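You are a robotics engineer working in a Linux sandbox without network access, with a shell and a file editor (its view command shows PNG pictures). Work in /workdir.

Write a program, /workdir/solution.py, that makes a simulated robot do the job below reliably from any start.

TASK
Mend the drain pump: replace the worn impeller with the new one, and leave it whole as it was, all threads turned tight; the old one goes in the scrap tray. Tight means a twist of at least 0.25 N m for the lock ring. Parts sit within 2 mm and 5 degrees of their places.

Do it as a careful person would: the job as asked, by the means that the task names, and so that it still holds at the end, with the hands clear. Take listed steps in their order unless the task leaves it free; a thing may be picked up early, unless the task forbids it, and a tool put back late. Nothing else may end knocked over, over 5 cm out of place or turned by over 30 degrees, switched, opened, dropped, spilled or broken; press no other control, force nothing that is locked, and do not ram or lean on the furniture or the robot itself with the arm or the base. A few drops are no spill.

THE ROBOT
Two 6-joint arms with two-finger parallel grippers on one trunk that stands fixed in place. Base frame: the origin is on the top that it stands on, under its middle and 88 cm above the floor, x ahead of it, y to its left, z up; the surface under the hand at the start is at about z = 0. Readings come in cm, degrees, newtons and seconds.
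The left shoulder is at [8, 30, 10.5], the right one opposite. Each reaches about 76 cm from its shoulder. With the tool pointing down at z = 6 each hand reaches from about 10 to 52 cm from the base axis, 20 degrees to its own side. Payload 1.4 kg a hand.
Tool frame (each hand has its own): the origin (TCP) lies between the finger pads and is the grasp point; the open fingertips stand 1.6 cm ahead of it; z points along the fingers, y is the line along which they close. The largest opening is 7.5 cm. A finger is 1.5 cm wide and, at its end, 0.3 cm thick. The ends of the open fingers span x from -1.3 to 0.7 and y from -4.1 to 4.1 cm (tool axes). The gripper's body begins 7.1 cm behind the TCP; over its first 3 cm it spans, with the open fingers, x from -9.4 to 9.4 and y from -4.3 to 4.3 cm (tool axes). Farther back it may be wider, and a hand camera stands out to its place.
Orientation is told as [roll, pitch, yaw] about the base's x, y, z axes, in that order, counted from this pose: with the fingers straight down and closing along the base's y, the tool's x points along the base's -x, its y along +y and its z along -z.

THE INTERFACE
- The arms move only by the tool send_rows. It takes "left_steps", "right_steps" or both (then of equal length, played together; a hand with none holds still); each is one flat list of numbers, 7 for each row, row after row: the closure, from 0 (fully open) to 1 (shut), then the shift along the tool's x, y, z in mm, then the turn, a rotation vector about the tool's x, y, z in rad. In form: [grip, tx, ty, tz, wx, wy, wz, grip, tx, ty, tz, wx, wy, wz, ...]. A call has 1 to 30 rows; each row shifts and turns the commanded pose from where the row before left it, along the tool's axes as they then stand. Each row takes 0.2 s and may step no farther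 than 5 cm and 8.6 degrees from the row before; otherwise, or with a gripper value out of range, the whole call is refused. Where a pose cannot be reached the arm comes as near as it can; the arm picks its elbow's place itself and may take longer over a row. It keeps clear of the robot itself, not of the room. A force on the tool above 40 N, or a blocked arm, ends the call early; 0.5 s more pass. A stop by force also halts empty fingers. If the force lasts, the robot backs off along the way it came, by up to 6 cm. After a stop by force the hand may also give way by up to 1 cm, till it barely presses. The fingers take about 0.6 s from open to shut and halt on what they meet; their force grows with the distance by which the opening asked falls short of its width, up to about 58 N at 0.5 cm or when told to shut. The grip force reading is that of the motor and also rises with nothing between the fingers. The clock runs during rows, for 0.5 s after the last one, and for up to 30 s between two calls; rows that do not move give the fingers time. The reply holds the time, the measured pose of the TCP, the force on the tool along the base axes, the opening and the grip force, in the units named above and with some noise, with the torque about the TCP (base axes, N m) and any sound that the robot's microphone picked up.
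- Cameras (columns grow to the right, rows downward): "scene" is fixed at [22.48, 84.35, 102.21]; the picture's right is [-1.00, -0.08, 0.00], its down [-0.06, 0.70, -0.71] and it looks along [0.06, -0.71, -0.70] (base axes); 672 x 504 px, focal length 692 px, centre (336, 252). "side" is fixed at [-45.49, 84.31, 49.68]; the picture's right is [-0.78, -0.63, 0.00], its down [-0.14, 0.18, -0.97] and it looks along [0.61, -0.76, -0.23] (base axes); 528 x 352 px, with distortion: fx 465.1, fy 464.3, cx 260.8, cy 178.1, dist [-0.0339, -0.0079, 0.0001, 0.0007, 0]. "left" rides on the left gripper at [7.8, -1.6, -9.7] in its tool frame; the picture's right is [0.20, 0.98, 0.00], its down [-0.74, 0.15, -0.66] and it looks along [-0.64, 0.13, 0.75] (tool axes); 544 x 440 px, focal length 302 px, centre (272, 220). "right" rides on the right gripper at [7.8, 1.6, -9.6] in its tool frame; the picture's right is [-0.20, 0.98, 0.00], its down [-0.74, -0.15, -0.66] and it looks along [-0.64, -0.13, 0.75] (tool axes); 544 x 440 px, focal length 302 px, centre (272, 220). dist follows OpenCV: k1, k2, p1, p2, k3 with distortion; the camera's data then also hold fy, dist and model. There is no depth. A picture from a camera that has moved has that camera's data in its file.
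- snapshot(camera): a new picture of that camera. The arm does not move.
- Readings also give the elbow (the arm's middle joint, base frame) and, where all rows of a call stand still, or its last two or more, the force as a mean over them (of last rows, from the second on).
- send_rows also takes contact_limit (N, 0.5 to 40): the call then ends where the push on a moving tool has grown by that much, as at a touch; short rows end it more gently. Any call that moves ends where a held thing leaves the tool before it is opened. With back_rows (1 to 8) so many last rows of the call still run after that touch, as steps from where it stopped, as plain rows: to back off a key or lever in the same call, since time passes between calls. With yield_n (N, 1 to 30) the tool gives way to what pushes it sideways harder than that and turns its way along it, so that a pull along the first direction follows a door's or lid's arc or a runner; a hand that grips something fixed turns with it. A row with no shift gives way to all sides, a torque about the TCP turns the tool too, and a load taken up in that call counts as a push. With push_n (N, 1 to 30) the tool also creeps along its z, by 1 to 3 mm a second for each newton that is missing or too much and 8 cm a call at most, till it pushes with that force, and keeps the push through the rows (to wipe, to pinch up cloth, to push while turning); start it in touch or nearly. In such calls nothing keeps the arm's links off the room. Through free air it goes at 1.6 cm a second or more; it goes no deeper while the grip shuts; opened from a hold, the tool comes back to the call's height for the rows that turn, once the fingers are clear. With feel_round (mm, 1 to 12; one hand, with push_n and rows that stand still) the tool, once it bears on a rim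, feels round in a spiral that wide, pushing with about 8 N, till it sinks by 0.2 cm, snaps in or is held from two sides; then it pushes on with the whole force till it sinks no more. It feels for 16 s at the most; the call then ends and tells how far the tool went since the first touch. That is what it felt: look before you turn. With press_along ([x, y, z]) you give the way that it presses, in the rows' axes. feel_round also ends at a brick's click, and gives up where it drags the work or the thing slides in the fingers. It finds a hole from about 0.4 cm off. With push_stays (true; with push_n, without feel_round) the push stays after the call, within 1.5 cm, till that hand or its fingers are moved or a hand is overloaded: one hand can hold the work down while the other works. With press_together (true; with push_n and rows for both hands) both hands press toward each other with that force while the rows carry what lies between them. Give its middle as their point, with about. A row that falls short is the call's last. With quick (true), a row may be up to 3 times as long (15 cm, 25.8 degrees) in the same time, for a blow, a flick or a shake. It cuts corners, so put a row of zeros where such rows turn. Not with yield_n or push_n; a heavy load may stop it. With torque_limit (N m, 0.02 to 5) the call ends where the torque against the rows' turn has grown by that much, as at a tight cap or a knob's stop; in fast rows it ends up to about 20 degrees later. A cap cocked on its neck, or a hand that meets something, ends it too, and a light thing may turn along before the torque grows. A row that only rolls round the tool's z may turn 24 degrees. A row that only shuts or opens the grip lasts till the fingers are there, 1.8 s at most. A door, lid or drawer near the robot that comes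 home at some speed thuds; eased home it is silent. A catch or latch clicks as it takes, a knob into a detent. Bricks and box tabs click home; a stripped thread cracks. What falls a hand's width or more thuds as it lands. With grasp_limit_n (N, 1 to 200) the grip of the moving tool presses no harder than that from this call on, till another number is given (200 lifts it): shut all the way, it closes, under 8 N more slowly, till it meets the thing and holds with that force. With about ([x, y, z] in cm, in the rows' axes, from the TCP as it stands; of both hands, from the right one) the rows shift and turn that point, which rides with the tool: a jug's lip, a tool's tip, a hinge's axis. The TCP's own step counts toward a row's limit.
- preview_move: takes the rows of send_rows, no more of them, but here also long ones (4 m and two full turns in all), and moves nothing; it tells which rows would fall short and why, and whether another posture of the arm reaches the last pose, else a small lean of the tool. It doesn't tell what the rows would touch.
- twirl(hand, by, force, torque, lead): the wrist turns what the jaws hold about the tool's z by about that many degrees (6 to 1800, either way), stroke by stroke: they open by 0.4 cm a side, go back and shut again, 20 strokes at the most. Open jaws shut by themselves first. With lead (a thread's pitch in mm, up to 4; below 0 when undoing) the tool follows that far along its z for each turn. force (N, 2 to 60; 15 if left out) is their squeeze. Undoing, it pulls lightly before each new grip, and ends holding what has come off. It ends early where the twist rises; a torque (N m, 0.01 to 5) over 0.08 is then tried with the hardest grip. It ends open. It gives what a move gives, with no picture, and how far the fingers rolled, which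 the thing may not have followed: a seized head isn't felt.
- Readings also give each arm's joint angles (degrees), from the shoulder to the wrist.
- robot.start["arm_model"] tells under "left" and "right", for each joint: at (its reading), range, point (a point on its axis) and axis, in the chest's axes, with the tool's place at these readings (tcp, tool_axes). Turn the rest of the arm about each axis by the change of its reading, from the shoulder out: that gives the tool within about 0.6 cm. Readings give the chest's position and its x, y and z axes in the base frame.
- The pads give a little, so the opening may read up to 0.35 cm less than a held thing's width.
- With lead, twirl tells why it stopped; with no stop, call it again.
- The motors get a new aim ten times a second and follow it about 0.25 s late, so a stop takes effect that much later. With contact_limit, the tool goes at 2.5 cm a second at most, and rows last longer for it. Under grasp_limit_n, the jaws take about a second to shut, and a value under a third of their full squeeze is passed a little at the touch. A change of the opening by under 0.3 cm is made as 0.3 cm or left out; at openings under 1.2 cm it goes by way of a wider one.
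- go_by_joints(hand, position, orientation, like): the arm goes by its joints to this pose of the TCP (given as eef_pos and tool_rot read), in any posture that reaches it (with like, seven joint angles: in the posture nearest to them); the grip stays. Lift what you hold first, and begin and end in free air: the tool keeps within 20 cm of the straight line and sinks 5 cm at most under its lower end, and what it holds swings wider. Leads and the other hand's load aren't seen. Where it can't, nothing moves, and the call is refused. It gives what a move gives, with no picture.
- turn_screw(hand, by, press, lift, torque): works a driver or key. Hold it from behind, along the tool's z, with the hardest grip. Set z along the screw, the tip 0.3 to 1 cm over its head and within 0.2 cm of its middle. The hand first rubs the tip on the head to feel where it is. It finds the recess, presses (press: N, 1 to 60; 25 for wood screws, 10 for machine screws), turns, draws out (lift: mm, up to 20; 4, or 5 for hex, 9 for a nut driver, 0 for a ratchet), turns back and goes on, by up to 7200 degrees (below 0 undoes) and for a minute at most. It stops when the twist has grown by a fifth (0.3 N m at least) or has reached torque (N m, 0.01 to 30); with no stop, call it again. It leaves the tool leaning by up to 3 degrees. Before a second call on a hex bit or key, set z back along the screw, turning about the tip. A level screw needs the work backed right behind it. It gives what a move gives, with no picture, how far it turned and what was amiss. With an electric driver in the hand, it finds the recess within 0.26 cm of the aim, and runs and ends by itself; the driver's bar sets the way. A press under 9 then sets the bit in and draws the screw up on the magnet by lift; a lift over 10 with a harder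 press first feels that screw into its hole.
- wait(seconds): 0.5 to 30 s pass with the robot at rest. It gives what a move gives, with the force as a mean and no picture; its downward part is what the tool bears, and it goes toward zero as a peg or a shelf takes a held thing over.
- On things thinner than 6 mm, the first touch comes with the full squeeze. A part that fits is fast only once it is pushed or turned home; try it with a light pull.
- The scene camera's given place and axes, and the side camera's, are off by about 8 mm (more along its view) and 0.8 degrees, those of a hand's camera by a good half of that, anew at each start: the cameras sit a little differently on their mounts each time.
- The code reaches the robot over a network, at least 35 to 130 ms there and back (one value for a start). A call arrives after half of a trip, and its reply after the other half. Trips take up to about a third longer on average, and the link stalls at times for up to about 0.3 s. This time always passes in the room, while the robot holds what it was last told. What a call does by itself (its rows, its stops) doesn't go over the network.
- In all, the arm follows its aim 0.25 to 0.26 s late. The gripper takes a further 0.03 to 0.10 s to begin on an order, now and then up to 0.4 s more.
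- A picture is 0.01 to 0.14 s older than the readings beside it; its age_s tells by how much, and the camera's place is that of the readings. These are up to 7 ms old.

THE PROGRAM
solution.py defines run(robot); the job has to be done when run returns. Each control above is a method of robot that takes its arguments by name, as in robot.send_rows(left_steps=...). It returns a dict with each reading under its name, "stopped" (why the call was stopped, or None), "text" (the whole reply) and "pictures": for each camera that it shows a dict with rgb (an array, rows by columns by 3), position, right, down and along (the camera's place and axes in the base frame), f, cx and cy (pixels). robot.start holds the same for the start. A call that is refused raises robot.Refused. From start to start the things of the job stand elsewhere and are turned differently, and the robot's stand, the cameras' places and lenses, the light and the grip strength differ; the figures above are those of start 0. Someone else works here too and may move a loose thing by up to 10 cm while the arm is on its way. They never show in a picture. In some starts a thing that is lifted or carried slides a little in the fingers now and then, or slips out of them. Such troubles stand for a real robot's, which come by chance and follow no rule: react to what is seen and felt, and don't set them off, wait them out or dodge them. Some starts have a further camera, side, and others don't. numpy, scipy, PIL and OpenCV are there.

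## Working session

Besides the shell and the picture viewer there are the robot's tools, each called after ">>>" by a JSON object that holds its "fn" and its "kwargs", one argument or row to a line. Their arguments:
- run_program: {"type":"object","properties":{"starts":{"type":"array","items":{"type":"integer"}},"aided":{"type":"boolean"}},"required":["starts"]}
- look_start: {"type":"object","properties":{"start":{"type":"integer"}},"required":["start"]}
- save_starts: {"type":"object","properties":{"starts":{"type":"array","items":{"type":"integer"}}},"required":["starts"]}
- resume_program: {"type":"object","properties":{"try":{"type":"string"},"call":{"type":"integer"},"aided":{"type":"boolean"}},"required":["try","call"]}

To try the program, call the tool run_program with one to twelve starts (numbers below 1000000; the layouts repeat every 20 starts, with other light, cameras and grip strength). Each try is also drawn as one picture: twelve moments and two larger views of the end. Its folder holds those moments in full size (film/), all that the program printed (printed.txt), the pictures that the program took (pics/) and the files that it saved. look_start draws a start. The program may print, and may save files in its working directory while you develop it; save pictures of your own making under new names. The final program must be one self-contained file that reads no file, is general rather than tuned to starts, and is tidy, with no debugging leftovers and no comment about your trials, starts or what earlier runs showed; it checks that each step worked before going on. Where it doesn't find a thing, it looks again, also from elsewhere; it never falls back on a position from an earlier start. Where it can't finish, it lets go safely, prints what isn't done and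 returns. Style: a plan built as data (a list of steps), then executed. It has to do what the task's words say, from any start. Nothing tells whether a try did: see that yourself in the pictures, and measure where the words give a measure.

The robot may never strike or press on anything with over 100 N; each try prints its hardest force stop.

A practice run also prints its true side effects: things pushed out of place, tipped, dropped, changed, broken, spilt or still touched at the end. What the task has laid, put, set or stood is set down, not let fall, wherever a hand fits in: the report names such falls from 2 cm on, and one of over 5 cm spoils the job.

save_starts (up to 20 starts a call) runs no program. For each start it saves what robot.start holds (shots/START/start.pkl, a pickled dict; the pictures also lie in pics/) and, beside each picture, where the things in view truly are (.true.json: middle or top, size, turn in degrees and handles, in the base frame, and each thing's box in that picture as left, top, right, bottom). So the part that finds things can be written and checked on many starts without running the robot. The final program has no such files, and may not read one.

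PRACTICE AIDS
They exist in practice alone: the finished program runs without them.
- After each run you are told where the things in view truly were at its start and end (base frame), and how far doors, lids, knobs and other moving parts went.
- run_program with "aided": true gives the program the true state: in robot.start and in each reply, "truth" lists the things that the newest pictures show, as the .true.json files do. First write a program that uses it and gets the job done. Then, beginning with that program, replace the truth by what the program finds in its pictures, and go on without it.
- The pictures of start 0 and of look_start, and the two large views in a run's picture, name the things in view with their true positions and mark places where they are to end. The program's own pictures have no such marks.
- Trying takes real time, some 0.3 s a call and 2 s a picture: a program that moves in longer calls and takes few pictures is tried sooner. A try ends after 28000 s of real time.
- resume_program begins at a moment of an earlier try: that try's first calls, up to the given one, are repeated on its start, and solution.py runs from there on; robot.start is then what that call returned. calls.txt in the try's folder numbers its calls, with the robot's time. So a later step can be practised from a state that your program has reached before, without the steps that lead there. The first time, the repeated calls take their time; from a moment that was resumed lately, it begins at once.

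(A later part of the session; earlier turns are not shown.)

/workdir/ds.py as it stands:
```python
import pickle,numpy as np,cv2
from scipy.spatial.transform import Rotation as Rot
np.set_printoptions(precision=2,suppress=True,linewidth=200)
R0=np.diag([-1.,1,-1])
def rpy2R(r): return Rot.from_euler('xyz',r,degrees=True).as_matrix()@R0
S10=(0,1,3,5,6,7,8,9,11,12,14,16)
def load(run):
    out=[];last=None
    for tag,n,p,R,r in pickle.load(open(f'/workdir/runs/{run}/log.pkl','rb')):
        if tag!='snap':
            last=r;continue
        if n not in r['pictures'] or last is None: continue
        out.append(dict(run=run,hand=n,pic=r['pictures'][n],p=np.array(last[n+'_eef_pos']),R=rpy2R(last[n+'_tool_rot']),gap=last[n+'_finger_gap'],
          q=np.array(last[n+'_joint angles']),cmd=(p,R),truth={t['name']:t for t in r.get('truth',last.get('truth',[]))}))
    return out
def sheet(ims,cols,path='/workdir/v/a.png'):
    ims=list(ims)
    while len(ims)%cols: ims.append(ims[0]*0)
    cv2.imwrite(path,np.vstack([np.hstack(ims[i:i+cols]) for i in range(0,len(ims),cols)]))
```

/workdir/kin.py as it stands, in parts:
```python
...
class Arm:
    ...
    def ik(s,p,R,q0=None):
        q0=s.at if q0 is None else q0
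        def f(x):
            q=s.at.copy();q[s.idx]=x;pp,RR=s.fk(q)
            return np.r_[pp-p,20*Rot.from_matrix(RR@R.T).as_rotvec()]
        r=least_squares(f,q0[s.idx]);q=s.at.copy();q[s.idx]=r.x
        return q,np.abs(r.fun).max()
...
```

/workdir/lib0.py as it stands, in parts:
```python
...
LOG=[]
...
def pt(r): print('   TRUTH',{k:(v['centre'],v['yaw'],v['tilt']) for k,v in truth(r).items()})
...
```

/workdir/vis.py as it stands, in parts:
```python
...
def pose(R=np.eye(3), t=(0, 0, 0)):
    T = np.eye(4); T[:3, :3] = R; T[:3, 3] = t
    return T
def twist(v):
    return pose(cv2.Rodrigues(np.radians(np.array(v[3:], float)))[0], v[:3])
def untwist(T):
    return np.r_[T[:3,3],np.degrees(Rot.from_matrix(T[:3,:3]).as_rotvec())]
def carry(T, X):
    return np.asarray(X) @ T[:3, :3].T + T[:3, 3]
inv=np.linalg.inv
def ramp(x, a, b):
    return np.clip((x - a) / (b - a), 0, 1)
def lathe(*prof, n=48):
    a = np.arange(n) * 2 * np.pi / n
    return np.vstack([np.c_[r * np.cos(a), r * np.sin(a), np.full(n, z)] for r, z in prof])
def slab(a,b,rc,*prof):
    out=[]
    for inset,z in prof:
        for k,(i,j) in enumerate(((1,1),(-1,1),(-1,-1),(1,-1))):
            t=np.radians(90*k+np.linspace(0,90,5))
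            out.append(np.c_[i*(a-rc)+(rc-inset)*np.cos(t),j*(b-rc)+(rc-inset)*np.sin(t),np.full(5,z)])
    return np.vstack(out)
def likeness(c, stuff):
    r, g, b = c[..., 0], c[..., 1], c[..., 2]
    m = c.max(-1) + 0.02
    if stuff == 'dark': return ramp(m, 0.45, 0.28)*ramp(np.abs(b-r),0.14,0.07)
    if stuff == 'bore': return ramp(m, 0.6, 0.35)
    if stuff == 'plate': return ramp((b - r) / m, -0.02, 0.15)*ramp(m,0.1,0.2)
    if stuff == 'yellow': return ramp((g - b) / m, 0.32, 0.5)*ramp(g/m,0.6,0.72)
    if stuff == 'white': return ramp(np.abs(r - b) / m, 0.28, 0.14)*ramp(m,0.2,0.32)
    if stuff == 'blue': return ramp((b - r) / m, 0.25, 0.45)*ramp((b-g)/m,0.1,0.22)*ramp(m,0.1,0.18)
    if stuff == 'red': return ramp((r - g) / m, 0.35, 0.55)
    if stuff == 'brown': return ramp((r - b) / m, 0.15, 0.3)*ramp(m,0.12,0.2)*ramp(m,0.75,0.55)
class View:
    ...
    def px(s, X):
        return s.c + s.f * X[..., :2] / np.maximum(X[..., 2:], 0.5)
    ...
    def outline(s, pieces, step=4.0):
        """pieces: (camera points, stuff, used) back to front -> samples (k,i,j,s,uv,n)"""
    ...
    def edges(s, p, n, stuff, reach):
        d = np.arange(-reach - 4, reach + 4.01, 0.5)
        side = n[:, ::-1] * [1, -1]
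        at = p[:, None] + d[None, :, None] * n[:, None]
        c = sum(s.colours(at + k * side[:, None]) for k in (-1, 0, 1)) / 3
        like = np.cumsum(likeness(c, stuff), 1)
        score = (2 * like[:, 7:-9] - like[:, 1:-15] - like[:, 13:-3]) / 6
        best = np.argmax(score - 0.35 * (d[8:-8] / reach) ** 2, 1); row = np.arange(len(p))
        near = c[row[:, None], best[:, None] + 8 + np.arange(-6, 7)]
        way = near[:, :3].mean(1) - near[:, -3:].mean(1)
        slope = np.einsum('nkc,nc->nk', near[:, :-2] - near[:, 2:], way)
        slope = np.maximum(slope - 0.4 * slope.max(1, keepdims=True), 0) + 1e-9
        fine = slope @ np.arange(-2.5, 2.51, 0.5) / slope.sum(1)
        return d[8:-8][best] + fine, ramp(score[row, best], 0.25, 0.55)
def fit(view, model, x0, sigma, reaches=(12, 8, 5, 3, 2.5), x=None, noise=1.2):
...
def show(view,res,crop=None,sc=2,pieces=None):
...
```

```bash
cd /workdir; cat > ba.py <<'E'
from vis import *
import numpy as np
def bundle(items,g0,gs,l0,ls,model,reaches,g=None,L=None,noise=1.2,verbose=True):
    """items: list of (view, local index, ctx); model(g,l,ctx)->pieces"""
    g=g0.copy() if g is None else g; L=[np.array(a,float) for a in (l0 if L is None else L)]
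    nl=len(ls);ng=len(g);N=ng+nl*len(L)
    for reach in reaches:
        blocks=[];res=[]
        for view,li,ctx in items:
            pieces=model(g,L[li],ctx);S=[a for a in view.outline(pieces) if len(a[1])]
            if not S: res.append(None);continue
            found=[view.edges(p,n,pieces[k][1],reach) for k,i,j,w,p,n in S]
            off,trust=(np.concatenate(a) for a in zip(*found))
            n=np.vstack([a[5] for a in S]);goal=np.vstack([a[4] for a in S])+off[:,None]*n
            def miss(x):
                P=model(x[:ng],x[ng:],ctx)
                X=np.vstack([P[k][0][i]+w[:,None]*(P[k][0][j]-P[k][0][i]) for k,i,j,w,_,_ in S])
                return ((view.px(X)-goal)*n).sum(1)
            x=np.r_[g,L[li]];r=miss(x);J=np.stack([(miss(x+1e-3*e)-r)/1e-3 for e in np.eye(len(x))],1)
            idx=np.r_[np.arange(ng),ng+nl*li+np.arange(nl)];blocks.append((idx,J,r,trust))
            res.append(dict(goal=goal,n=n,r=r,trust=trust,k=np.concatenate([np.full(len(a[1]),a[0]) for a in S])))
        sig=np.r_[gs,np.tile(ls,len(L))];dev=np.r_[g-g0,(np.array(L)-np.array(l0)).ravel()];dx=np.zeros(N)
        for scale in np.geomspace(reach/2,max(reach/6,.5),4):
            H=np.diag(sig**-2.);b=dev/sig**2
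            for idx,J,r,trust in blocks:
                W=trust/(1+((r+J@dx[idx])/scale)**2)**2/noise**2
                H[np.ix_(idx,idx)]+=J.T@(W[:,None]*J);b[idx]+=J.T@(W*r)
            dx=-np.linalg.solve(H,b)
        g=g+dx[:ng];L=[l+dx[ng+nl*i:ng+nl*i+nl] for i,l in enumerate(L)]
        rr=np.concatenate([(r+J@dx[idx])[t>.5] for idx,J,r,t in blocks])
        if verbose: print('reach',reach,'n',len(rr),'med',np.median(np.abs(rr)).round(2),'inl',(np.abs(rr)<1).mean().round(2),flush=True)
    return g,L,res,np.sqrt(np.diag(np.linalg.inv(H)))[:ng]
E
cat > fing.py <<'E'
from ba import *
from ds import *
def fingers(sh,gap):
    out=[]
    for s in (-1,1):
        L=[np.array([[xa,s*(gap/2+y0),z],[xb,s*(gap/2+y1),z],[xc,s*(gap/2+w),z],[xa*.6,s*(gap/2+w),z]]) for z,xa,xb,xc,y0,y1,w in sh.reshape(-1,7)]
        out+=[(np.vstack(L[i:i+2]),'dark',True) for i in range(len(L)-1)]
    out.append((np.array([[x,y,z] for x in(-4,1.2) for y in(-7,7) for z in(-5.0,-8)]),'dark',False))
    return out
SH=np.array([1.6,-0.5,0.45,0.4,0,0,0.3, -1.0,-1.1,0.55,0.45,0,0.05,0.73, -5.5,-2.4,0.8,0.3,0,0.15,2.6])
SG=np.array([.01,.2,.2,.2,.01,.03,.05, .4,.4,.3,.3,.02,.1,.3, .01,.6,.4,.4,.1,.2,.5])
def mount(d):
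    v=View(d['pic']);return v,inv(v.T)@pose(d['R'],d['p'])
def model(g,l,ctx):
    M,gap=ctx;T=twist(l)@M
    return [(carry(T,X),a,b) for X,a,b in fingers(g,gap)]
def tipinit(v,M,gap,sh=SH):
    like=cv2.GaussianBlur(likeness(v.rgb,'dark'),(0,0),1.5)
    P=model(sh,np.zeros(6),(M,gap));S=v.outline(P);p=np.vstack([a[4] for a in S]);n=np.vstack([a[5] for a in S])
    best=None
    G=np.stack(np.meshgrid(np.arange(-36,37,2),np.arange(-36,37,2)),-1).reshape(-1,2)
    def at(q): q=np.clip(np.round(q).astype(int),0,v.size-1);return like[q[...,1],q[...,0]]
    sc=(at(p-4*n+G[:,None])-at(p+4*n+G[:,None])).mean(1)
    s=G[np.argmax(sc)];return np.r_[s*11/v.f,0,0,0,0]
if __name__=='__main__':
    items=[];l=[]
    for s in S10:
        D=load(f'010_start{s}')
        for ids in((9,10,11),(12,13,14,15)):
            Ms=[mount(D[i]) for i in ids];M=Ms[0][1]
            l.append(tipinit(Ms[-1][0],M,D[ids[-1]]['gap']))
            for i,(v,_) in zip(ids,Ms): items.append((v,len(l)-1,(M,D[i]['gap'])))
    g,L,res,sd=bundle(items,SH,SG,[np.zeros(6)]*len(l),np.array([.3,.3,.3,.3,.3,.3]),model,(16,12,10,8,6,5,4,3,3,3),L=l)
    print(g.reshape(-1,7));print(sd.reshape(-1,7));L=np.array(L);print(L);print(L[::2].mean(0),L[1::2].mean(0),L.std(0))
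    pickle.dump((g,L),open('fing.pkl','wb'))
    sheet([show(items[i][0],res[i],(40,140,540,440),1.5) for i in(14,16,18,20)],2)
E
time python fing.py
```

```text
reach 16 n 10479 med 0.19 inl 0.89
reach 12 n 11031 med 0.2 inl 0.91
reach 10 n 10899 med 0.2 inl 0.92
reach 8 n 10791 med 0.26 inl 0.88
reach 6 n 10600 med 0.24 inl 0.91
reach 5 n 10544 med 0.22 inl 0.92
reach 4 n 10472 med 0.2 inl 0.93
reach 3 n 10356 med 0.18 inl 0.94
reach 3 n 10362 med 0.16 inl 0.94
reach 3 n 10355 med 0.15 inl 0.95
[[ 1.6  -0.6   0.58  0.61  0.01  0.01  0.29]
 [-1.   -2.81  1.05  0.6   0.05  0.11  0.73]
 [-5.5  -5.5   0.5   0.63  0.25  0.36  2.59]]
[[0.01 0.06 0.05 0.05 0.   0.01 0.01]
 [0.02 0.06 0.05 0.05 0.01 0.   0.01]
 [0.01 0.19 0.17 0.05 0.03 0.01 0.01]]
[[ 0.08  0.16  0.64  0.22 -0.07  0.35]
 [ 0.26  0.1  -0.12 -0.12 -0.05 -0.17]
 [-0.19 -0.23 -0.29  0.13  0.39  0.02]
 [ 0.74 -0.31  0.   -0.27  0.55  0.33]
 [ 0.44  0.48 -0.59 -0.41 -0.13 -0.01]
 [ 0.71  0.56 -0.42  0.06 -0.11 -0.36]
 [-0.33 -0.24 -0.38  0.07 -0.1  -0.48]
 [-0.26 -0.22 -0.3   0.14 -0.2   0.32]
 [-0.16 -0.27  0.35  0.26 -0.16 -0.11]
 [ 0.07 -0.25 -0.    0.08  0.12  0.28]
 [-0.34 -0.02  0.11 -0.27  0.06  0.09]
 [ 0.06  0.46 -0.14  0.07 -0.18  0.17]
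 [ 0.11 -0.01  0.41  0.09  0.06  0.07]
 [-0.24 -0.35  0.8   0.46  0.06 -0.21]
 [ 0.08 -0.06 -0.5   0.29 -0.11  0.18]
 [ 0.23  0.25  0.3  -0.03  0.19 -0.14]
 [ 0.16  0.21 -0.02  0.07  0.23 -0.27]
 [-0.54 -0.35  0.25 -0.02 -0.26 -0.12]
 [ 0.11 -0.02  0.35 -0.33  0.22 -0.27]
 [-0.13  0.3  -0.14 -0.05  0.14 -0.04]
 [-0.17 -0.36  1.12  0.46 -0.11  0.42]
 [ 0.07  0.5   0.77 -0.21 -0.06  0.37]
 [-0.24 -0.3  -0.63  0.17  0.09 -0.11]
 [ 0.26 -0.17 -0.12 -0.08  0.    0.54]]
[-0.04 -0.05  0.05  0.06  0.03 -0.01] [0.1  0.04 0.08 0.   0.02 0.08] [0.31 0.3  0.45 0.22 0.19 0.27]
real	0m5.220s
user	0m5.160s
sys	0m0.318s
```

View /workdir/v/a.png

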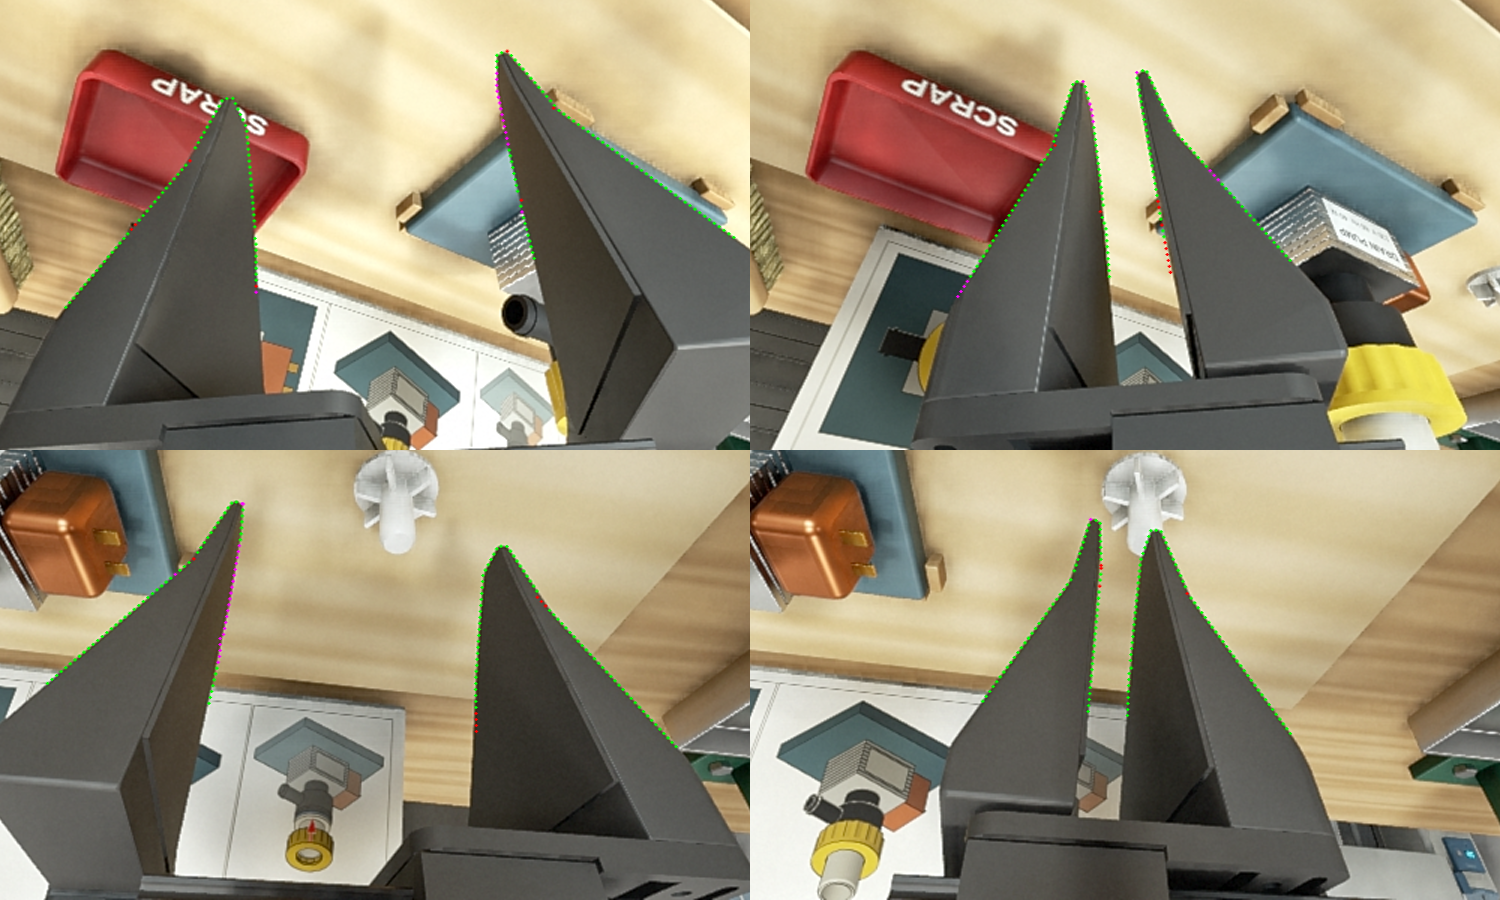

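```bash
cd /workdir
cat > pump.py <<'E'
from ba import *
from ds import *
import fing
FG,FL=pickle.load(open('fing.pkl','rb'))
PAR=dict(pa=(5.5,.001),pb=(7,.001),prc=(.3,.2),pz=(2.1,.2),pe=(.2,.1),hr=(2.35,.1),hz=(7.8,.5),htop=(10.9,.001),sr=(1.0,.1),sz=(9,.3),sl=(6.2,.3),br=(1.1,.1),b0=(5.3,.3),b1=(5.7,.3),sx=(0,.001),
 rr=(2.95,.1),rr0=(2.9,.1),rz0=(10,.1),rz1=(12,.1),rch=(.1,.1),tr=(1.6,.05),tz=(14.8,.05),tch=(.15,.1),tcr=(.1,.1),bore=(1.3,.1),fr=(2.35,.02),fz=(11.5,.1),
 kr=(1.15,.05),kz=(12.9,.05),kch=(.2,.1),gr=(2.35,.05),gz=(11.2,.05))
G0=np.array([v[0] for v in PAR.values()],float);GS=np.array([v[1] for v in PAR.values()])
class NS: pass
def ns(g):
    o=NS();o.__dict__=dict(zip(PAR,g));return o
def box(x0,x1,y0,y1,z0,z1): return np.array([[x,y,z] for x in(x0,x1) for y in(y0,y1) for z in(z0,z1)],float)
def pump(g,stage):
    o=ns(g)
    sp=lambda *p: lathe(*p,n=24)[:,[0,2,1]]*[1,-1,1]+[o.sx,0,o.sz]
    P=[(slab(o.pa,o.pb,o.prc,(o.pe,.9),(o.pe*.3,.9+.3*o.pe),(0,.9+o.pe),(0,o.pz-o.pe),(o.pe*.3,o.pz-.3*o.pe),(o.pe,o.pz)),'plate',True),
       (box(-2.3,2.3,2.5,6.3,2.1,6.6),'coil',False),(box(-2.9,2.9,-3.2,3.2,2.1,6.3),'dark',False),
       (sp((o.sr,2),(o.sr,o.sl)),'dark',True),(sp((o.br,o.b0),(o.br,o.b1)),'dark',True),
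       (lathe((o.hr,o.hz),(o.hr,o.htop)),'dark',True)]
    if stage>=1: P+=[(lathe((o.gr,o.htop),(o.gr,o.gz)),'blue',True)]
    if stage==1: P+=[(lathe((o.kr,o.gz),(o.kr,o.kz-o.kch),(o.kr-o.kch,o.kz)),'blue',True)]
    if stage==2: P+=[(lathe((o.fr,o.gz),(o.fr,o.fz)),'white',True)]
    if stage==3: P+=[(lathe((o.rr0,o.rz0),(o.rr,o.rz1-o.rch),(o.rr-o.rch,o.rz1)),'yellow',True)]
    if stage>=2: P+=[(lathe((o.tr,o.rz1 if stage==3 else o.fz),(o.tr,o.tz-o.tch),(o.tr-o.tcr,o.tz)),'white',True),(lathe((o.bore,o.tz)),'bore',True)]
    return P
def model(g,l,ctx):
    T0,F,stage=ctx;T=T0@twist(l)
    return [(carry(T,X-[0,0,10]),a,b) for X,a,b in pump(g,stage)]+F
def shift(v,P,span=30,d=3):
    S=v.outline(P);G=np.stack(np.meshgrid(*[np.arange(-span,span+1,2)]*2),-1).reshape(-1,2);sc=0
    for k,i,j,w,p,n in S:
        if not len(p): continue
        like=cv2.GaussianBlur(likeness(v.rgb,P[k][1]),(0,0),1.5)
        def at(q): q=np.clip(np.round(q).astype(int),0,v.size-1);return like[q[...,1],q[...,0]]
        sc=sc+(at(p-d*n+G[:,None])-at(p+d*n+G[:,None])).sum(1)
    return G[np.argmax(sc)]
def prep(d,ml,C,stage,g=G0):
    v,M=fing.mount(d);M=twist(ml)@M;F=[(carry(M,X),a,False) for X,a,b in fing.fingers(FG,d['gap'])]
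    tool=v.T@inv(twist(ml))@M
    T0=M@inv(tool)@pose(t=[C[0],C[1],10]);s=shift(v,model(g,np.zeros(6),(T0,F,stage)))
    l=np.r_[T0[:3,:3].T@np.r_[s*T0[2,3]/v.f*1.1,0],0,0,0]
    return v,(T0,F,stage),l,M,tool
LS=np.array([1,1,1,3,3,3.])
if __name__=='__main__':
    items=[];l=[];meta=[]
    for si,s in enumerate(S10):
        D=load(f'010_start{s}');C=D[1]['truth']['drain pump']['centre']
        for i in range(1,9):
            v,ctx,l0,M,tool=prep(D[i],FL[2*si],C,3);items.append((v,len(l),ctx));l.append(l0);meta.append((s,i,M,tool,C,D[i]['q'],D[i]['cmd']))
    g,L,res,sd=bundle(items,G0,GS*1e-3,[np.zeros(6)]*len(l),LS,model,(14,10,8,6),L=l)
    g,L,res,sd=bundle(items,G0,GS,[np.zeros(6)]*len(l),LS,model,(6,5,4,3,3,3),L=L)
    print({k:(round(float(a),2),round(float(b),2)) for k,a,b in zip(PAR,g,sd)})
    pickle.dump((g,L,[it[2][0] for it in items],meta),open('pump.pkl','wb'))
    sheet([show(items[i][0],res[i],(120,0,450,280),1.5,model(g,L[i],items[i][2])[1:3]) for i in(1,21,38,44,55,80)],3)
E
time python pump.py
```

```text
reach 14 n 22510 med 0.82 inl 0.58
reach 10 n 22986 med 0.68 inl 0.64
reach 8 n 22840 med 0.65 inl 0.65
reach 6 n 22388 med 0.6 inl 0.67
reach 6 n 22397 med 0.29 inl 0.82
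reach 5 n 23048 med 0.25 inl 0.82
reach 4 n 22850 med 0.23 inl 0.83
reach 3 n 22630 med 0.23 inl 0.84
reach 3 n 22626 med 0.21 inl 0.84
reach 3 n 22660 med 0.23 inl 0.84
{'pa': (5.5, 0.0), 'pb': (7.0, 0.0), 'prc': (0.22, 0.02), 'pz': (2.35, 0.06), 'pe': (0.16, 0.04), 'hr': (2.35, 0.1), 'hz': (7.8, 0.5), 'htop': (10.9, 0.0), 'sr': (0.74, 0.0), 'sz': (8.83, 0.03), 'sl': (6.45, 0.02), 'br': (0.75, 0.01), 'b0': (5.48, 0.01), 'b1': (5.61, 0.02), 'sx': (-0.0, 0.0), 'rr': (3.01, 0.07), 'rr0': (2.92, 0.01), 'rz0': (9.91, 0.03), 'rz1': (11.89, 0.03), 'rch': (0.04, 0.07), 'tr': (1.64, 0.0), 'tz': (14.78, 0.03), 'tch': (0.29, 0.01), 'tcr': (0.13, 0.0), 'bore': (1.26, 0.0), 'fr': (2.35, 0.02), 'fz': (11.5, 0.1), 'kr': (1.15, 0.05), 'kz': (12.9, 0.05), 'kch': (0.2, 0.1), 'gr': (2.35, 0.05), 'gz': (11.2, 0.05)}
real	0m42.566s
user	0m42.505s
sys	0m0.274s
```

View /workdir/v/a.png

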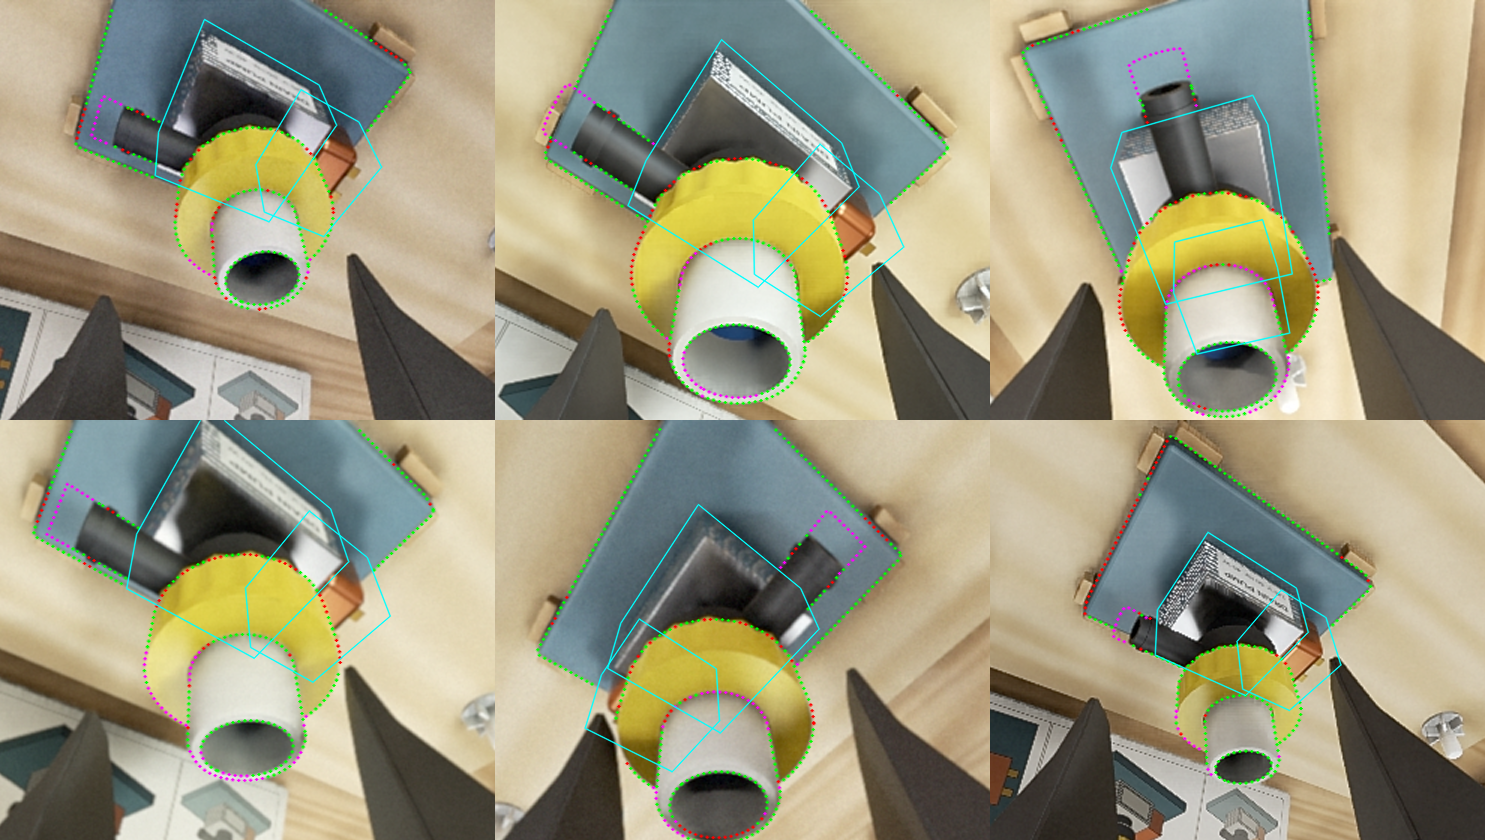

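```bash
cd /workdir; sed -i 's/sr=(1.0,.1),sz=(9,.3),sl=(6.2,.3),br=(1.1,.1),b0=(5.3,.3),b1=(5.7,.3)/sr=(.75,.1),sz=(8.85,.3),sl=(5.55,.3),br=(.85,.1),b0=(4.75,.3),b1=(5.05,.3)/; s/box(-2.3,2.3,2.5,6.3,2.1,6.6)/box(-2.0,2.0,2.5,5.7,2.6,6.2)/; s/box(-2.9,2.9,-3.2,3.2,2.1,6.3)/box(-2.6,2.6,-2.7,2.7,2.1,6.3)/;s/pz=(2.1,.2)/pz=(2.3,.2)/' pump.py
python - <<'E'
import re
s=open('vis.py').read()
s=s.replace("ramp((g - b) / m, 0.32, 0.5)*ramp(g/m,0.6,0.72)","ramp((g - b) / m, 0.2, 0.6)*ramp(g/m,0.6,0.72)")
s=s.replace("ramp(np.abs(r - b) / m, 0.28, 0.14)*ramp(m,0.2,0.32)","ramp(np.abs(r - b) / m, 0.3, 0.04)*ramp(m,0.2,0.32)")
s=s.replace("ramp(score[row, best], 0.25, 0.55)","ramp(score[row, best], 0.15, 0.4)")
open('vis.py','w').write(s)
E
python pump.py | tail -2; cat > t2.py <<'E'
from pump import *
g,L,T0,meta=pickle.load(open('pump.pkl','rb'))
for l,T,(s,i,M,tool,C,q,cmd) in zip(L,T0,meta):
    true=pose(t=[C[0],C[1],10])@inv(T@twist(l))@M
    dp=true[:3,3]-tool[:3,3];dr=np.degrees(Rot.from_matrix(true[:3,:3]@tool[:3,:3].T).as_rotvec())
    if s in(0,1,3,5,6,11): print(s,i,dp,dr)
E
python t2.py
```

```text
reach 3 n 24896 med 0.22 inl 0.87
{'pa': (5.5, 0.0), 'pb': (7.0, 0.0), 'prc': (0.22, 0.02), 'pz': (2.35, 0.06), 'pe': (0.18, 0.04), 'hr': (2.37, 0.08), 'hz': (7.78, 0.5), 'htop': (10.9, 0.0), 'sr': (0.74, 0.0), 'sz': (8.82, 0.03), 'sl': (5.62, 0.01), 'br': (0.84, 0.0), 'b0': (4.94, 0.01), 'b1': (5.23, 0.01), 'sx': (-0.0, 0.0), 'rr': (3.01, 0.07), 'rr0': (2.92, 0.01), 'rz0': (9.91, 0.03), 'rz1': (11.88, 0.03), 'rch': (0.03, 0.07), 'tr': (1.64, 0.0), 'tz': (14.77, 0.03), 'tch': (0.29, 0.01), 'tcr': (0.14, 0.0), 'bore': (1.26, 0.0), 'fr': (2.35, 0.02), 'fz': (11.5, 0.1), 'kr': (1.15, 0.05), 'kz': (12.9, 0.05), 'kch': (0.2, 0.1), 'gr': (2.35, 0.05), 'gz': (11.2, 0.05)}
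0 1 [ 0.07 -1.46 -0.34] [-2.68  4.81  0.78]
0 2 [ 0.16 -1.43 -0.37] [-2.81  4.78  0.73]
0 3 [ 0.08 -1.3  -0.4 ] [-2.89  4.73  1.06]
0 4 [ 0.18 -1.46 -0.4 ] [-2.88  4.77  0.8 ]
0 5 [ 0.2  -1.5  -0.43] [-2.91  4.86  0.66]
0 6 [ 0.43 -1.34  0.16] [-2.37  4.67  0.48]
0 7 [ 0.46 -1.62 -0.08] [-3.28  4.71  0.26]
0 8 [ 0.57 -1.77 -0.38] [-3.39  4.52  0.31]
1 1 [ 0.11 -0.99 -0.24] [-3.44  2.46 -0.51]
1 2 [ 0.16 -0.92 -0.36] [-3.51  2.53 -0.55]
1 3 [ 0.08 -0.76 -0.37] [-3.51  2.48 -0.3 ]
1 4 [ 0.18 -0.92 -0.35] [-3.53  2.46 -0.63]
1 5 [ 0.22 -0.94 -0.36] [-3.57  2.59 -0.59]
1 6 [ 0.45 -0.83 -0.02] [-3.28  2.03 -0.48]
1 7 [ 0.45 -0.81 -0.16] [-3.78  1.82 -0.51]
1 8 [ 0.56 -1.02 -0.27] [-4.09  1.84 -0.2 ]
3 1 [0.02 0.36 0.23] [-1.67 -2.96  2.64]
3 2 [0.03 0.51 0.14] [-1.73 -2.95  2.53]
3 3 [-0.1   0.66  0.14] [-1.69 -2.98  2.69]
3 4 [0.06 0.49 0.15] [-1.79 -2.99  2.44]
3 5 [0.06 0.44 0.11] [-1.85 -2.87  2.49]
3 6 [ 0.17  0.53 -0.04] [-1.18 -2.62  3.19]
3 7 [0.15 0.74 0.01] [-1.33 -2.69  3.07]
3 8 [0.01 0.94 0.19] [-1.01 -2.91  3.23]
5 1 [-0.57 -0.25  0.05] [ 1.2   2.19 -2.43]
5 2 [-0.4  -0.3  -0.09] [ 1.49  2.23 -2.34]
5 3 [-0.54 -0.13 -0.08] [ 1.43  2.21 -2.14]
5 4 [-0.35 -0.3  -0.07] [ 1.47  2.15 -2.38]
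5 5 [-0.36 -0.35 -0.1 ] [ 1.38  2.37 -2.27]
5 6 [-0.21 -0.22 -0.04] [ 1.37  1.75 -3.09]
5 7 [-0.36 -0.47 -0.24] [ 0.78  1.95 -3.48]
5 8 [-0.26 -0.7  -0.31] [ 0.67  1.9  -3.22]
6 1 [-0.28 -0.5  -0.02] [ 0.26  2.47 -0.14]
6 2 [-0.13 -0.49 -0.13] [0.26 2.47 0.02]
6 3 [-0.26 -0.32 -0.16] [0.16 2.42 0.16]
6 4 [-0.12 -0.5  -0.16] [ 0.21  2.41 -0.01]
6 5 [-0.1  -0.51 -0.16] [0.22 2.73 0.34]
6 6 [ 0.06 -0.41  0.04] [ 0.53  2.29 -0.5 ]
6 7 [ 0.04 -0.6  -0.19] [ 0.    2.66 -0.94]
6 8 [ 0.09 -0.66 -0.3 ] [-0.19  2.68 -0.91]
11 1 [-0.03 -1.33 -0.29] [-1.77  3.53 -1.81]
11 2 [ 0.05 -1.34 -0.29] [-1.93  3.56 -1.86]
11 3 [-0.08 -1.22 -0.33] [-2.04  3.48 -1.62]
11 4 [ 0.08 -1.36 -0.34] [-1.94  3.46 -1.89]
11 5 [ 0.12 -1.38 -0.38] [-2.03  3.54 -1.9 ]
11 6 [ 0.26 -1.21 -0.04] [-1.94  3.02 -2.41]
11 7 [ 0.26 -1.5  -0.17] [-2.65  2.96 -2.55]
11 8 [ 0.42 -1.78 -0.35] [-2.8   2.71 -2.4 ]
```

```bash
cd /workdir; cat > t2.py <<'E'
from pump import *
from kin import Arm
g,L,T0,meta=pickle.load(open('pump.pkl','rb'))
E={}
for l,T,(s,i,M,tool,C,q,cmd) in zip(L,T0,meta):
    A=Arm(pickle.load(open(f'shots/{s}/start.pkl','rb')),'right')
    true=pose(t=[C[0],C[1],10])@inv(T@twist(l))@M
    qr,_=A.ik(tool[:3,3],tool[:3,:3],q);qt,_=A.ik(true[:3,3],true[:3,:3],q);qc,_=A.ik(*cmd,q)
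    E.setdefault(s,[]).append((qt-qr)[A.idx])
    if s in(0,3): print(s,i,(qt-qr)[A.idx],qr[A.idx].round(1),(qc-qr)[A.idx].round(1),np.abs(qr-q).max().round(2))
for s in E: print(s,np.mean(E[s],0),np.std(E[s],0))
print(np.mean([np.array(e)-np.mean(e,0) for e in E.values()],0))
print(np.std([np.array(e)-np.mean(e,0) for e in E.values()],0))
print(A.rng[A.idx].T,A.pt[A.idx],A.ax[A.idx],A.tcp,A.at)
E
python t2.py
```

```text
0 1 [-2.92  3.2  -2.47  4.84 -1.4  -3.49] [37.4 -2.8 93.6 74.5 89.1 -0.5] [ 0.1  1.1 -0.7 -0.7  0.9  0.5] 0.09
0 2 [-2.46  3.65 -3.67  5.62 -1.21 -2.99] [37.3  8.2 82.7 73.8 89.  -0.6] [ 0.3  1.1 -1.7  0.8  1.   0.6] 0.08
0 3 [-2.15  3.64 -3.63  5.57 -1.22 -3.01] [38.   8.3 82.2 73.9 89.5  0.7] [-0.4  1.1 -1.2  0.7  0.5 -0.7] 0.05
0 4 [-2.46  3.66 -3.65  5.6  -1.18 -3.08] [37.3  8.6 81.7 74.2 89.5 -0.7] [ 0.3  0.8 -0.7  0.4  0.5  0.7] 0.18
0 5 [-2.53  3.7  -3.55  5.54 -1.15 -3.02] [37.4  8.5 89.7 67.3 89.6 -0.5] [ 0.2 -0.4  0.9 -0.9  0.4  0.5] 0.13
0 6 [-2.36  4.17 -5.21  6.26 -0.75 -2.87] [37.3 21.3 76.7 81.3 89.3 -0.5] [ 0.2  1.2 -1.1  0.5  0.7  0.5] 0.1
0 7 [-2.65  3.85 -4.21  6.12 -0.45 -2.95] [ 42.8  20.3  79.8  81.3  89.2 -46.1] [ 0.4 -1.6  1.  -0.8  0.8 -0.7] 0.07
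0 8 [-3.23  3.43 -3.3   5.5  -0.42 -3.57] [ 45.   12.   90.   78.7  89.9 -93.9] [ 0.3 -1.3  0.9 -0.3  0.1 -0.8] 0.06
3 1 [ 2.32 -0.23 -0.18 -0.54  3.09 -1.1 ] [43.4  5.  86.5 75.1 89.3 -0.9] [ 0.4  0.4 -0.9 -1.1  0.7  0.9] 0.11
3 2 [ 2.1   0.02 -0.23 -0.68  3.06 -1.31] [43.6 16.6 72.8 75.4 89.3 -0.8] [ 0.2  0.5 -1.3  1.1  0.7  0.7] 0.16
3 3 [ 2.42  0.06 -0.28 -0.7   3.11 -1.16] [44.  16.5 72.2 75.9 89.7  0.7] [-0.2  0.6 -0.7  0.6  0.3 -0.8] 0.13
3 4 [ 2.08  0.01 -0.22 -0.71  3.14 -1.27] [43.3 16.6 72.  76.  89.7 -0.8] [ 0.5  0.5 -0.5  0.4  0.3  0.8] 0.08
3 5 [ 2.02  0.03 -0.16 -0.64  3.11 -1.28] [43.4 16.5 80.3 69.3 89.7 -0.9] [ 0.4 -1.   1.4 -1.5  0.3  0.8] 0.1
3 6 [ 1.79  0.06 -0.09 -1.04  2.64 -1.47] [43.6 29.8 64.2 85.1 90.1 -0.8] [ 0.3  1.2 -1.   0.7 -0.1  0.8] 0.13
3 7 [ 2.02  0.39 -0.36 -0.82  2.92 -1.  ] [ 48.   29.1  67.6  84.9  90.  -40.7] [ 0.5 -1.5  0.7 -0.8 -0.  -0.8] 0.17
3 8 [ 2.26  0.09 -0.03 -1.12  2.92 -0.91] [ 50.3  20.9  79.   81.8  90.1 -88.3] [ 0.6 -1.7  1.2 -1.2 -0.  -0.8] 0.12
0 [-2.6   3.66 -3.71  5.63 -0.97 -3.12] [0.32 0.27 0.73 0.4  0.36 0.24]
1 [-0.83  3.04 -3.03  4.01  1.32 -0.53] [0.18 0.27 0.59 0.23 0.17 0.17]
3 [ 2.13  0.05 -0.19 -0.78  3.   -1.18] [0.19 0.16 0.1  0.19 0.16 0.17]
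5 [-1.16 -0.56  0.96  0.2  -2.12  1.87] [0.18 0.1  0.18 0.27 0.12 0.16]
6 [-1.49  0.94 -0.87  1.82 -1.88 -0.98] [0.22 0.2  0.23 0.11 0.15 0.18]
7 [-0.35  1.75 -2.08  2.13  0.37 -3.08] [0.19 0.17 0.32 0.21 0.18 0.26]
8 [-0.32  0.09  0.05  1.07 -0.08 -1.02] [0.34 0.47 0.63 0.62 0.36 0.46]
9 [-0.31  0.75 -0.56  1.64  1.51  1.17] [0.15 0.66 0.83 0.79 0.15 0.12]
11 [-2.44  1.36 -0.93  3.34 -1.21 -0.19] [0.23 0.18 0.32 0.13 0.33 0.24]
12 [ 0.04 -0.95  1.3  -1.02 -1.25  0.36] [0.17 0.09 0.23 0.31 0.1  0.13]
14 [-0.67  1.27 -1.21  2.21 -0.1  -0.77] [0.16 0.27 0.32 0.14 0.15 0.2 ]
16 [ 0.16 -0.27  0.66 -0.41 -0.74 -0.01] [0.18 0.24 0.16 0.2  0.1  0.11]
[[ 0.03 -0.   -0.08  0.33 -0.02 -0.  ]
 [ 0.03 -0.13  0.1  -0.01 -0.1  -0.05]
 [ 0.38 -0.13  0.14 -0.05 -0.03  0.08]
 [-0.   -0.11  0.09 -0.03 -0.05 -0.07]
 [-0.07 -0.01  0.07  0.03 -0.11 -0.16]
 [-0.08  0.08 -0.28 -0.14 -0.02  0.01]
 [-0.09  0.22 -0.16  0.    0.14  0.22]
 [-0.2   0.07  0.12 -0.13  0.18 -0.04]]
[[0.29 0.68 0.95 0.79 0.36 0.39]
 [0.06 0.12 0.15 0.12 0.12 0.14]
 [0.05 0.1  0.15 0.12 0.12 0.11]
 [0.06 0.1  0.13 0.11 0.11 0.13]
 [0.06 0.14 0.19 0.16 0.12 0.16]
 [0.16 0.2  0.55 0.33 0.17 0.18]
 [0.08 0.16 0.32 0.25 0.17 0.07]
 [0.2  0.18 0.2  0.14 0.21 0.19]]
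[[-148.  -88.    2.  -88.    2. -118.]
 [ 173.  118.  175.   88.  178.  118.]] [[  6.01 -29.99   6.4 ]
 [  8.01 -29.96  10.49]
 [ 19.53 -29.83  34.25]
 [ 44.69 -29.53  36.04]
 [ 48.5  -29.49  28.56]
 [ 44.48 -29.48  25.11]] [[ 0.    0.    1.  ]
 [-0.01  1.    0.  ]
 [-0.01  1.    0.  ]
 [-0.01  1.    0.  ]
 [-1.   -0.01  0.02]
 [-0.02  0.02 -1.  ]] [ 39.83 -29.25  12.1 ] [ 0.68 25.88  0.   73.81 81.42 89.08  0.97]
```

```bash
cd /workdir
cat > mot.py <<'E'
import numpy as np,cv2,math,pickle
from scipy.spatial.transform import Rotation as Rot
from vis import pose,twist,untwist,carry,inv
DOWN=np.diag([-1.,1,-1])
def aim(p,rpy): return pose(Rot.from_euler('xyz',rpy,degrees=True).as_matrix()@DOWN,p)
JOINTS=[0,1,3,4,5,6]
class Kinematics:
    def __init__(s,start,side):
        m=start['arm_model'][side];chest=np.array(start['chest position'])
        s.home=np.array(m['at'],float)[JOINTS];s.low,s.high=np.array(m['range'],float)[JOINTS].T
        s.points=np.array(m['point'])[JOINTS]+chest;s.axes=np.array(m['axis'])[JOINTS];s.axes/=np.linalg.norm(s.axes,axis=1,keepdims=True)
        s.tool=pose(Rot.from_matrix(np.array(m['tool_axes']).T).as_matrix(),np.array(m['tcp'])+chest)
    def chain(s,q):
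        T=np.eye(4);axes=[];points=[]
        for a,p,d in zip(s.axes,s.points,np.radians(q-s.home)):
            axes.append(T[:3,:3]@a);points.append(carry(T,p))
            R=cv2.Rodrigues(a*d)[0];T=T@pose(R,p-R@p)
        T=T@s.tool;axes=np.array(axes)
        return T,np.vstack([np.radians(np.cross(axes,T[:3,3]-np.array(points))).T,axes.T])
    def forward(s,q): return s.chain(q)[0]
    def solve(s,goal,q):
        q=np.array(q,float)
        for _ in range(40):
            T,J=s.chain(q);e=np.r_[goal[:3,3]-T[:3,3],np.degrees(Rot.from_matrix(goal[:3,:3]@T[:3,:3].T).as_rotvec())]
            if np.abs(e).max()<1e-4: return q
            d=np.linalg.solve(J.T@J+1e-7*np.eye(6),J.T@e);q+=d*min(1,20/np.abs(d).max())
        return None
E
cat > solution.py <<'E'
import sys;sys.path.insert(0,'/workdir')
from mot import *
def run(robot):
    K=Kinematics(robot.start,'right');r=robot.start;LOG=[]
    rd=lambda r: aim(r['right_eef_pos'],r['right_tool_rot'])
    cmd=rd(r);T={t['name']:t for t in r['truth']};C=T['drain pump']['centre'];az=np.degrees(np.arctan2(C[1]+30,C[0]-6))
    def go(T,hold=0):
        nonlocal cmd
        d=untwist(inv(cmd)@T);n=max(1,math.ceil(max(np.linalg.norm(d[:3])/3,np.linalg.norm(d[3:])/7)));rows=[];R=np.eye(3)
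        for i in range(n):
            rows+=[0,*(R.T@d[:3]*10/n),*np.radians(d[3:]/n)];R=R@twist(np.r_[0,0,0,d[3:]/n])[:3,:3]
        cmd=T;return robot.send_rows(right_steps=[float(x) for x in rows]+[0]*7*hold)
    go(aim([30,-22,19],[0,-15,30]));G=aim([C[0],C[1],18.5],[0,-17,az]);r=go(G,5)
    q0=K.solve(G,np.array(r['right_joint angles'])[JOINTS]);sg=np.array([1,1,-1,1,1,1])
    def log(tag,r,qc,pic=False):
        LOG.append((tag,qc-q0,K.solve(rd(r),q0)-q0,np.array(r['right_joint angles'])[JOINTS]-q0,r['time_s'],r['right_ft_force'],robot.snapshot(camera='right')['pictures']['right'] if pic else None))
    for a in np.r_[np.arange(0,2.5,.2),np.arange(2.2,-2.5,-.2),np.arange(-2.2,2.5,.2)]:
        qc=q0+a*sg;log('stair',go(K.forward(qc),1),qc)
    for k in range(4): log('wait',robot.wait(seconds=2),qc)
    for a in(-2,2,-1.5,1.5,-1,1,-.5,.5,0):
        qc=q0+a*sg;log('jump',go(K.forward(qc),1),qc)
    for rep in range(4):
        qc=q0+3*sg*(-1)**rep;go(K.forward(qc),1);rows=[]
        for k,a in enumerate(np.linspace(2.6,0,14 if rep<2 else 28)):
            T=K.forward(q0+a*sg*(-1)**(k if rep<2 else k//2)*np.array([.5,1,1,1,.7,.7]));d=untwist(inv(cmd)@T);cmd=T;rows+=[0,*(d[:3]*10),*np.radians(d[3:])]
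        log('dither',robot.send_rows(right_steps=[float(x) for x in rows]),q0)
    pickle.dump(LOG,open('log.pkl','wb'))
E
```

```text
(no output)
```

>>> {"fn": "run_program", "kwargs": {
  "starts": [0,3],
  "aided": true
}}

```text
start 0: the program ran to its end; ended at 110 s after 84 calls; force stops 0; side effects: none; picture: runs/011_start0/film.png
truly, at the start (base frame, cm): inlet cover middle [32.0, -10.0, 13.0], turned -90.0 degrees; new impeller middle [31.5, 12.6, 2.7], turned -76.0 degrees; lock ring middle [32.0, -10.0, 11.0], turned -90.0 degrees; scrap top [39.0, -30.0, 1.3], turned -90.0 degrees; scrap tray middle [39.0, -30.0, 2.0], turned -90.0 degrees; wringer crank middle [34.5, 42.0, 14.5], turned to 0.0 degrees (shut 0.0, open 360.0); wringer top roller middle [33.0, 42.0, 19.9], turned to -0.0 degrees (shut 0.0, open 360.0); scrubbing brush middle [55.0, -40.0, 2.0], turned -165.0 degrees; drain pump middle [32.0, -10.0, 5.9], turned -90.0 degrees; pump board middle [33.0, -10.0, 1.0], turned -90.0 degrees; crank washer crank middle [25.0, -46.0, 21.9], turned to -0.0 degrees (shut 0.0, open 360.0); pump leaflet middle [60.0, -10.9, 14.3], turned -91.0 degrees; soap bar middle [58.0, -54.0, 1.7], turned -110.0 degrees; crank washer middle [25.0, -67.2, 12.0], turned 90.0 degrees
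truly, at the end (base frame, cm): coin trap middle [32.0, -10.0, 11.6], turned -90.0 degrees; inlet cover middle [32.0, -10.0, 13.0], turned -90.0 degrees; new impeller middle [31.5, 12.6, 2.7], turned -76.0 degrees; lock ring middle [32.0, -10.0, 11.0], turned -90.0 degrees; scrap top [39.0, -30.0, 1.3], turned -90.0 degrees; wringer crank middle [34.5, 42.0, 14.5], turned to 0.0 degrees (shut 0.0, open 360.0); drain pump middle [32.0, -10.0, 5.9], turned -90.0 degrees; wringer top roller middle [33.0, 42.0, 19.9], turned to -0.0 degrees (shut 0.0, open 360.0); pump board middle [33.0, -10.0, 1.0], turned -90.0 degrees; scrap tray middle [39.0, -30.0, 2.0], turned -90.0 degrees; pump leaflet middle [60.0, -10.9, 14.3], turned -91.0 degrees; crank washer crank middle [25.0, -46.0, 21.9], turned to -0.0 degrees (shut 0.0, open 360.0); scrubbing brush middle [55.0, -40.0, 2.0], turned -165.0 degrees
truly, parts that move: wringer crank turns from 0 (shut) to 360 (open) degrees: 0 at the start, 0 to 0 on the way, 0 at the end; wringer top roller turns from 0 (shut) to 360 (open) degrees: -0 at the start, -0 to -0 on the way, -0 at the end; crank washer crank turns from 0 (shut) to 360 (open) degrees: -0 at the start, -0 to -0 on the way, -0 at the end

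start 3: the program ran to its end; ended at 106 s after 84 calls; force stops 0; side effects: none; picture: runs/011_start3/film.png
truly, at the start (base frame, cm): coin trap middle [32.0, -5.0, 11.6], turned -90.0 degrees; inlet cover middle [32.0, -5.0, 13.0], turned -90.0 degrees; new impeller middle [30.3, 11.4, 2.7], turned -39.0 degrees; lock ring middle [32.0, -5.0, 11.0], turned -90.0 degrees; scrap top [39.0, -25.0, 1.3], turned -90.0 degrees; scrap tray middle [39.0, -25.0, 2.0], turned -90.0 degrees; wringer crank middle [34.5, 47.0, 14.5], turned to 0.0 degrees (shut 0.0, open 360.0); scrubbing brush middle [55.0, -35.0, 2.0], turned -165.0 degrees; wringer top roller middle [33.0, 47.0, 19.9], turned to -0.0 degrees (shut 0.0, open 360.0); crank washer crank middle [25.0, -41.0, 21.9], turned to -0.0 degrees (shut 0.0, open 360.0); drain pump middle [32.0, -5.0, 5.9], turned -90.0 degrees; pump board middle [33.0, -5.0, 1.0], turned -90.0 degrees; soap bar middle [58.0, -49.0, 1.7], turned -110.0 degrees; pump leaflet middle [57.0, -5.0, 14.3], turned -90.0 degrees; drawer unit top drawer middle [46.2, -47.0, -14.3], slid to 0.0 (shut 0.0, open 42.0); crank washer middle [25.0, -62.2, 12.0], turned 90.0 degrees
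truly, at the end (base frame, cm): coin trap middle [32.0, -5.0, 11.6], turned -90.0 degrees; inlet cover middle [32.0, -5.0, 13.0], turned -90.0 degrees; new impeller middle [30.3, 11.4, 2.7], turned -39.0 degrees; lock ring middle [32.0, -5.0, 11.0], turned -90.0 degrees; scrap top [39.0, -25.0, 1.3], turned -90.0 degrees; drain pump middle [32.0, -5.0, 5.9], turned -90.0 degrees; pump board middle [33.0, -5.0, 1.0], turned -90.0 degrees; wringer crank middle [34.5, 47.0, 14.5], turned to 0.0 degrees (shut 0.0, open 360.0); wringer top roller middle [33.0, 47.0, 19.9], turned to -0.0 degrees (shut 0.0, open 360.0); pump leaflet middle [57.0, -5.0, 14.3], turned -90.0 degrees; scrap tray middle [39.0, -25.0, 2.0], turned -90.0 degrees; crank washer crank middle [25.0, -41.0, 21.9], turned to -0.0 degrees (shut 0.0, open 360.0); scrubbing brush middle [55.0, -35.0, 2.0], turned -165.0 degrees
truly, parts that move: wringer crank turns from 0 (shut) to 360 (open) degrees: 0 at the start, 0 to 0 on the way, 0 at the end; wringer top roller turns from 0 (shut) to 360 (open) degrees: -0 at the start, -0 to -0 on the way, -0 at the end; crank washer crank turns from 0 (shut) to 360 (open) degrees: -0 at the start, -0 to -0 on the way, -0 at the end; drawer unit top drawer slides from 0 (shut) to 420 (open) mm: 0 at the start, 0 to 0 on the way, 0 at the end
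```

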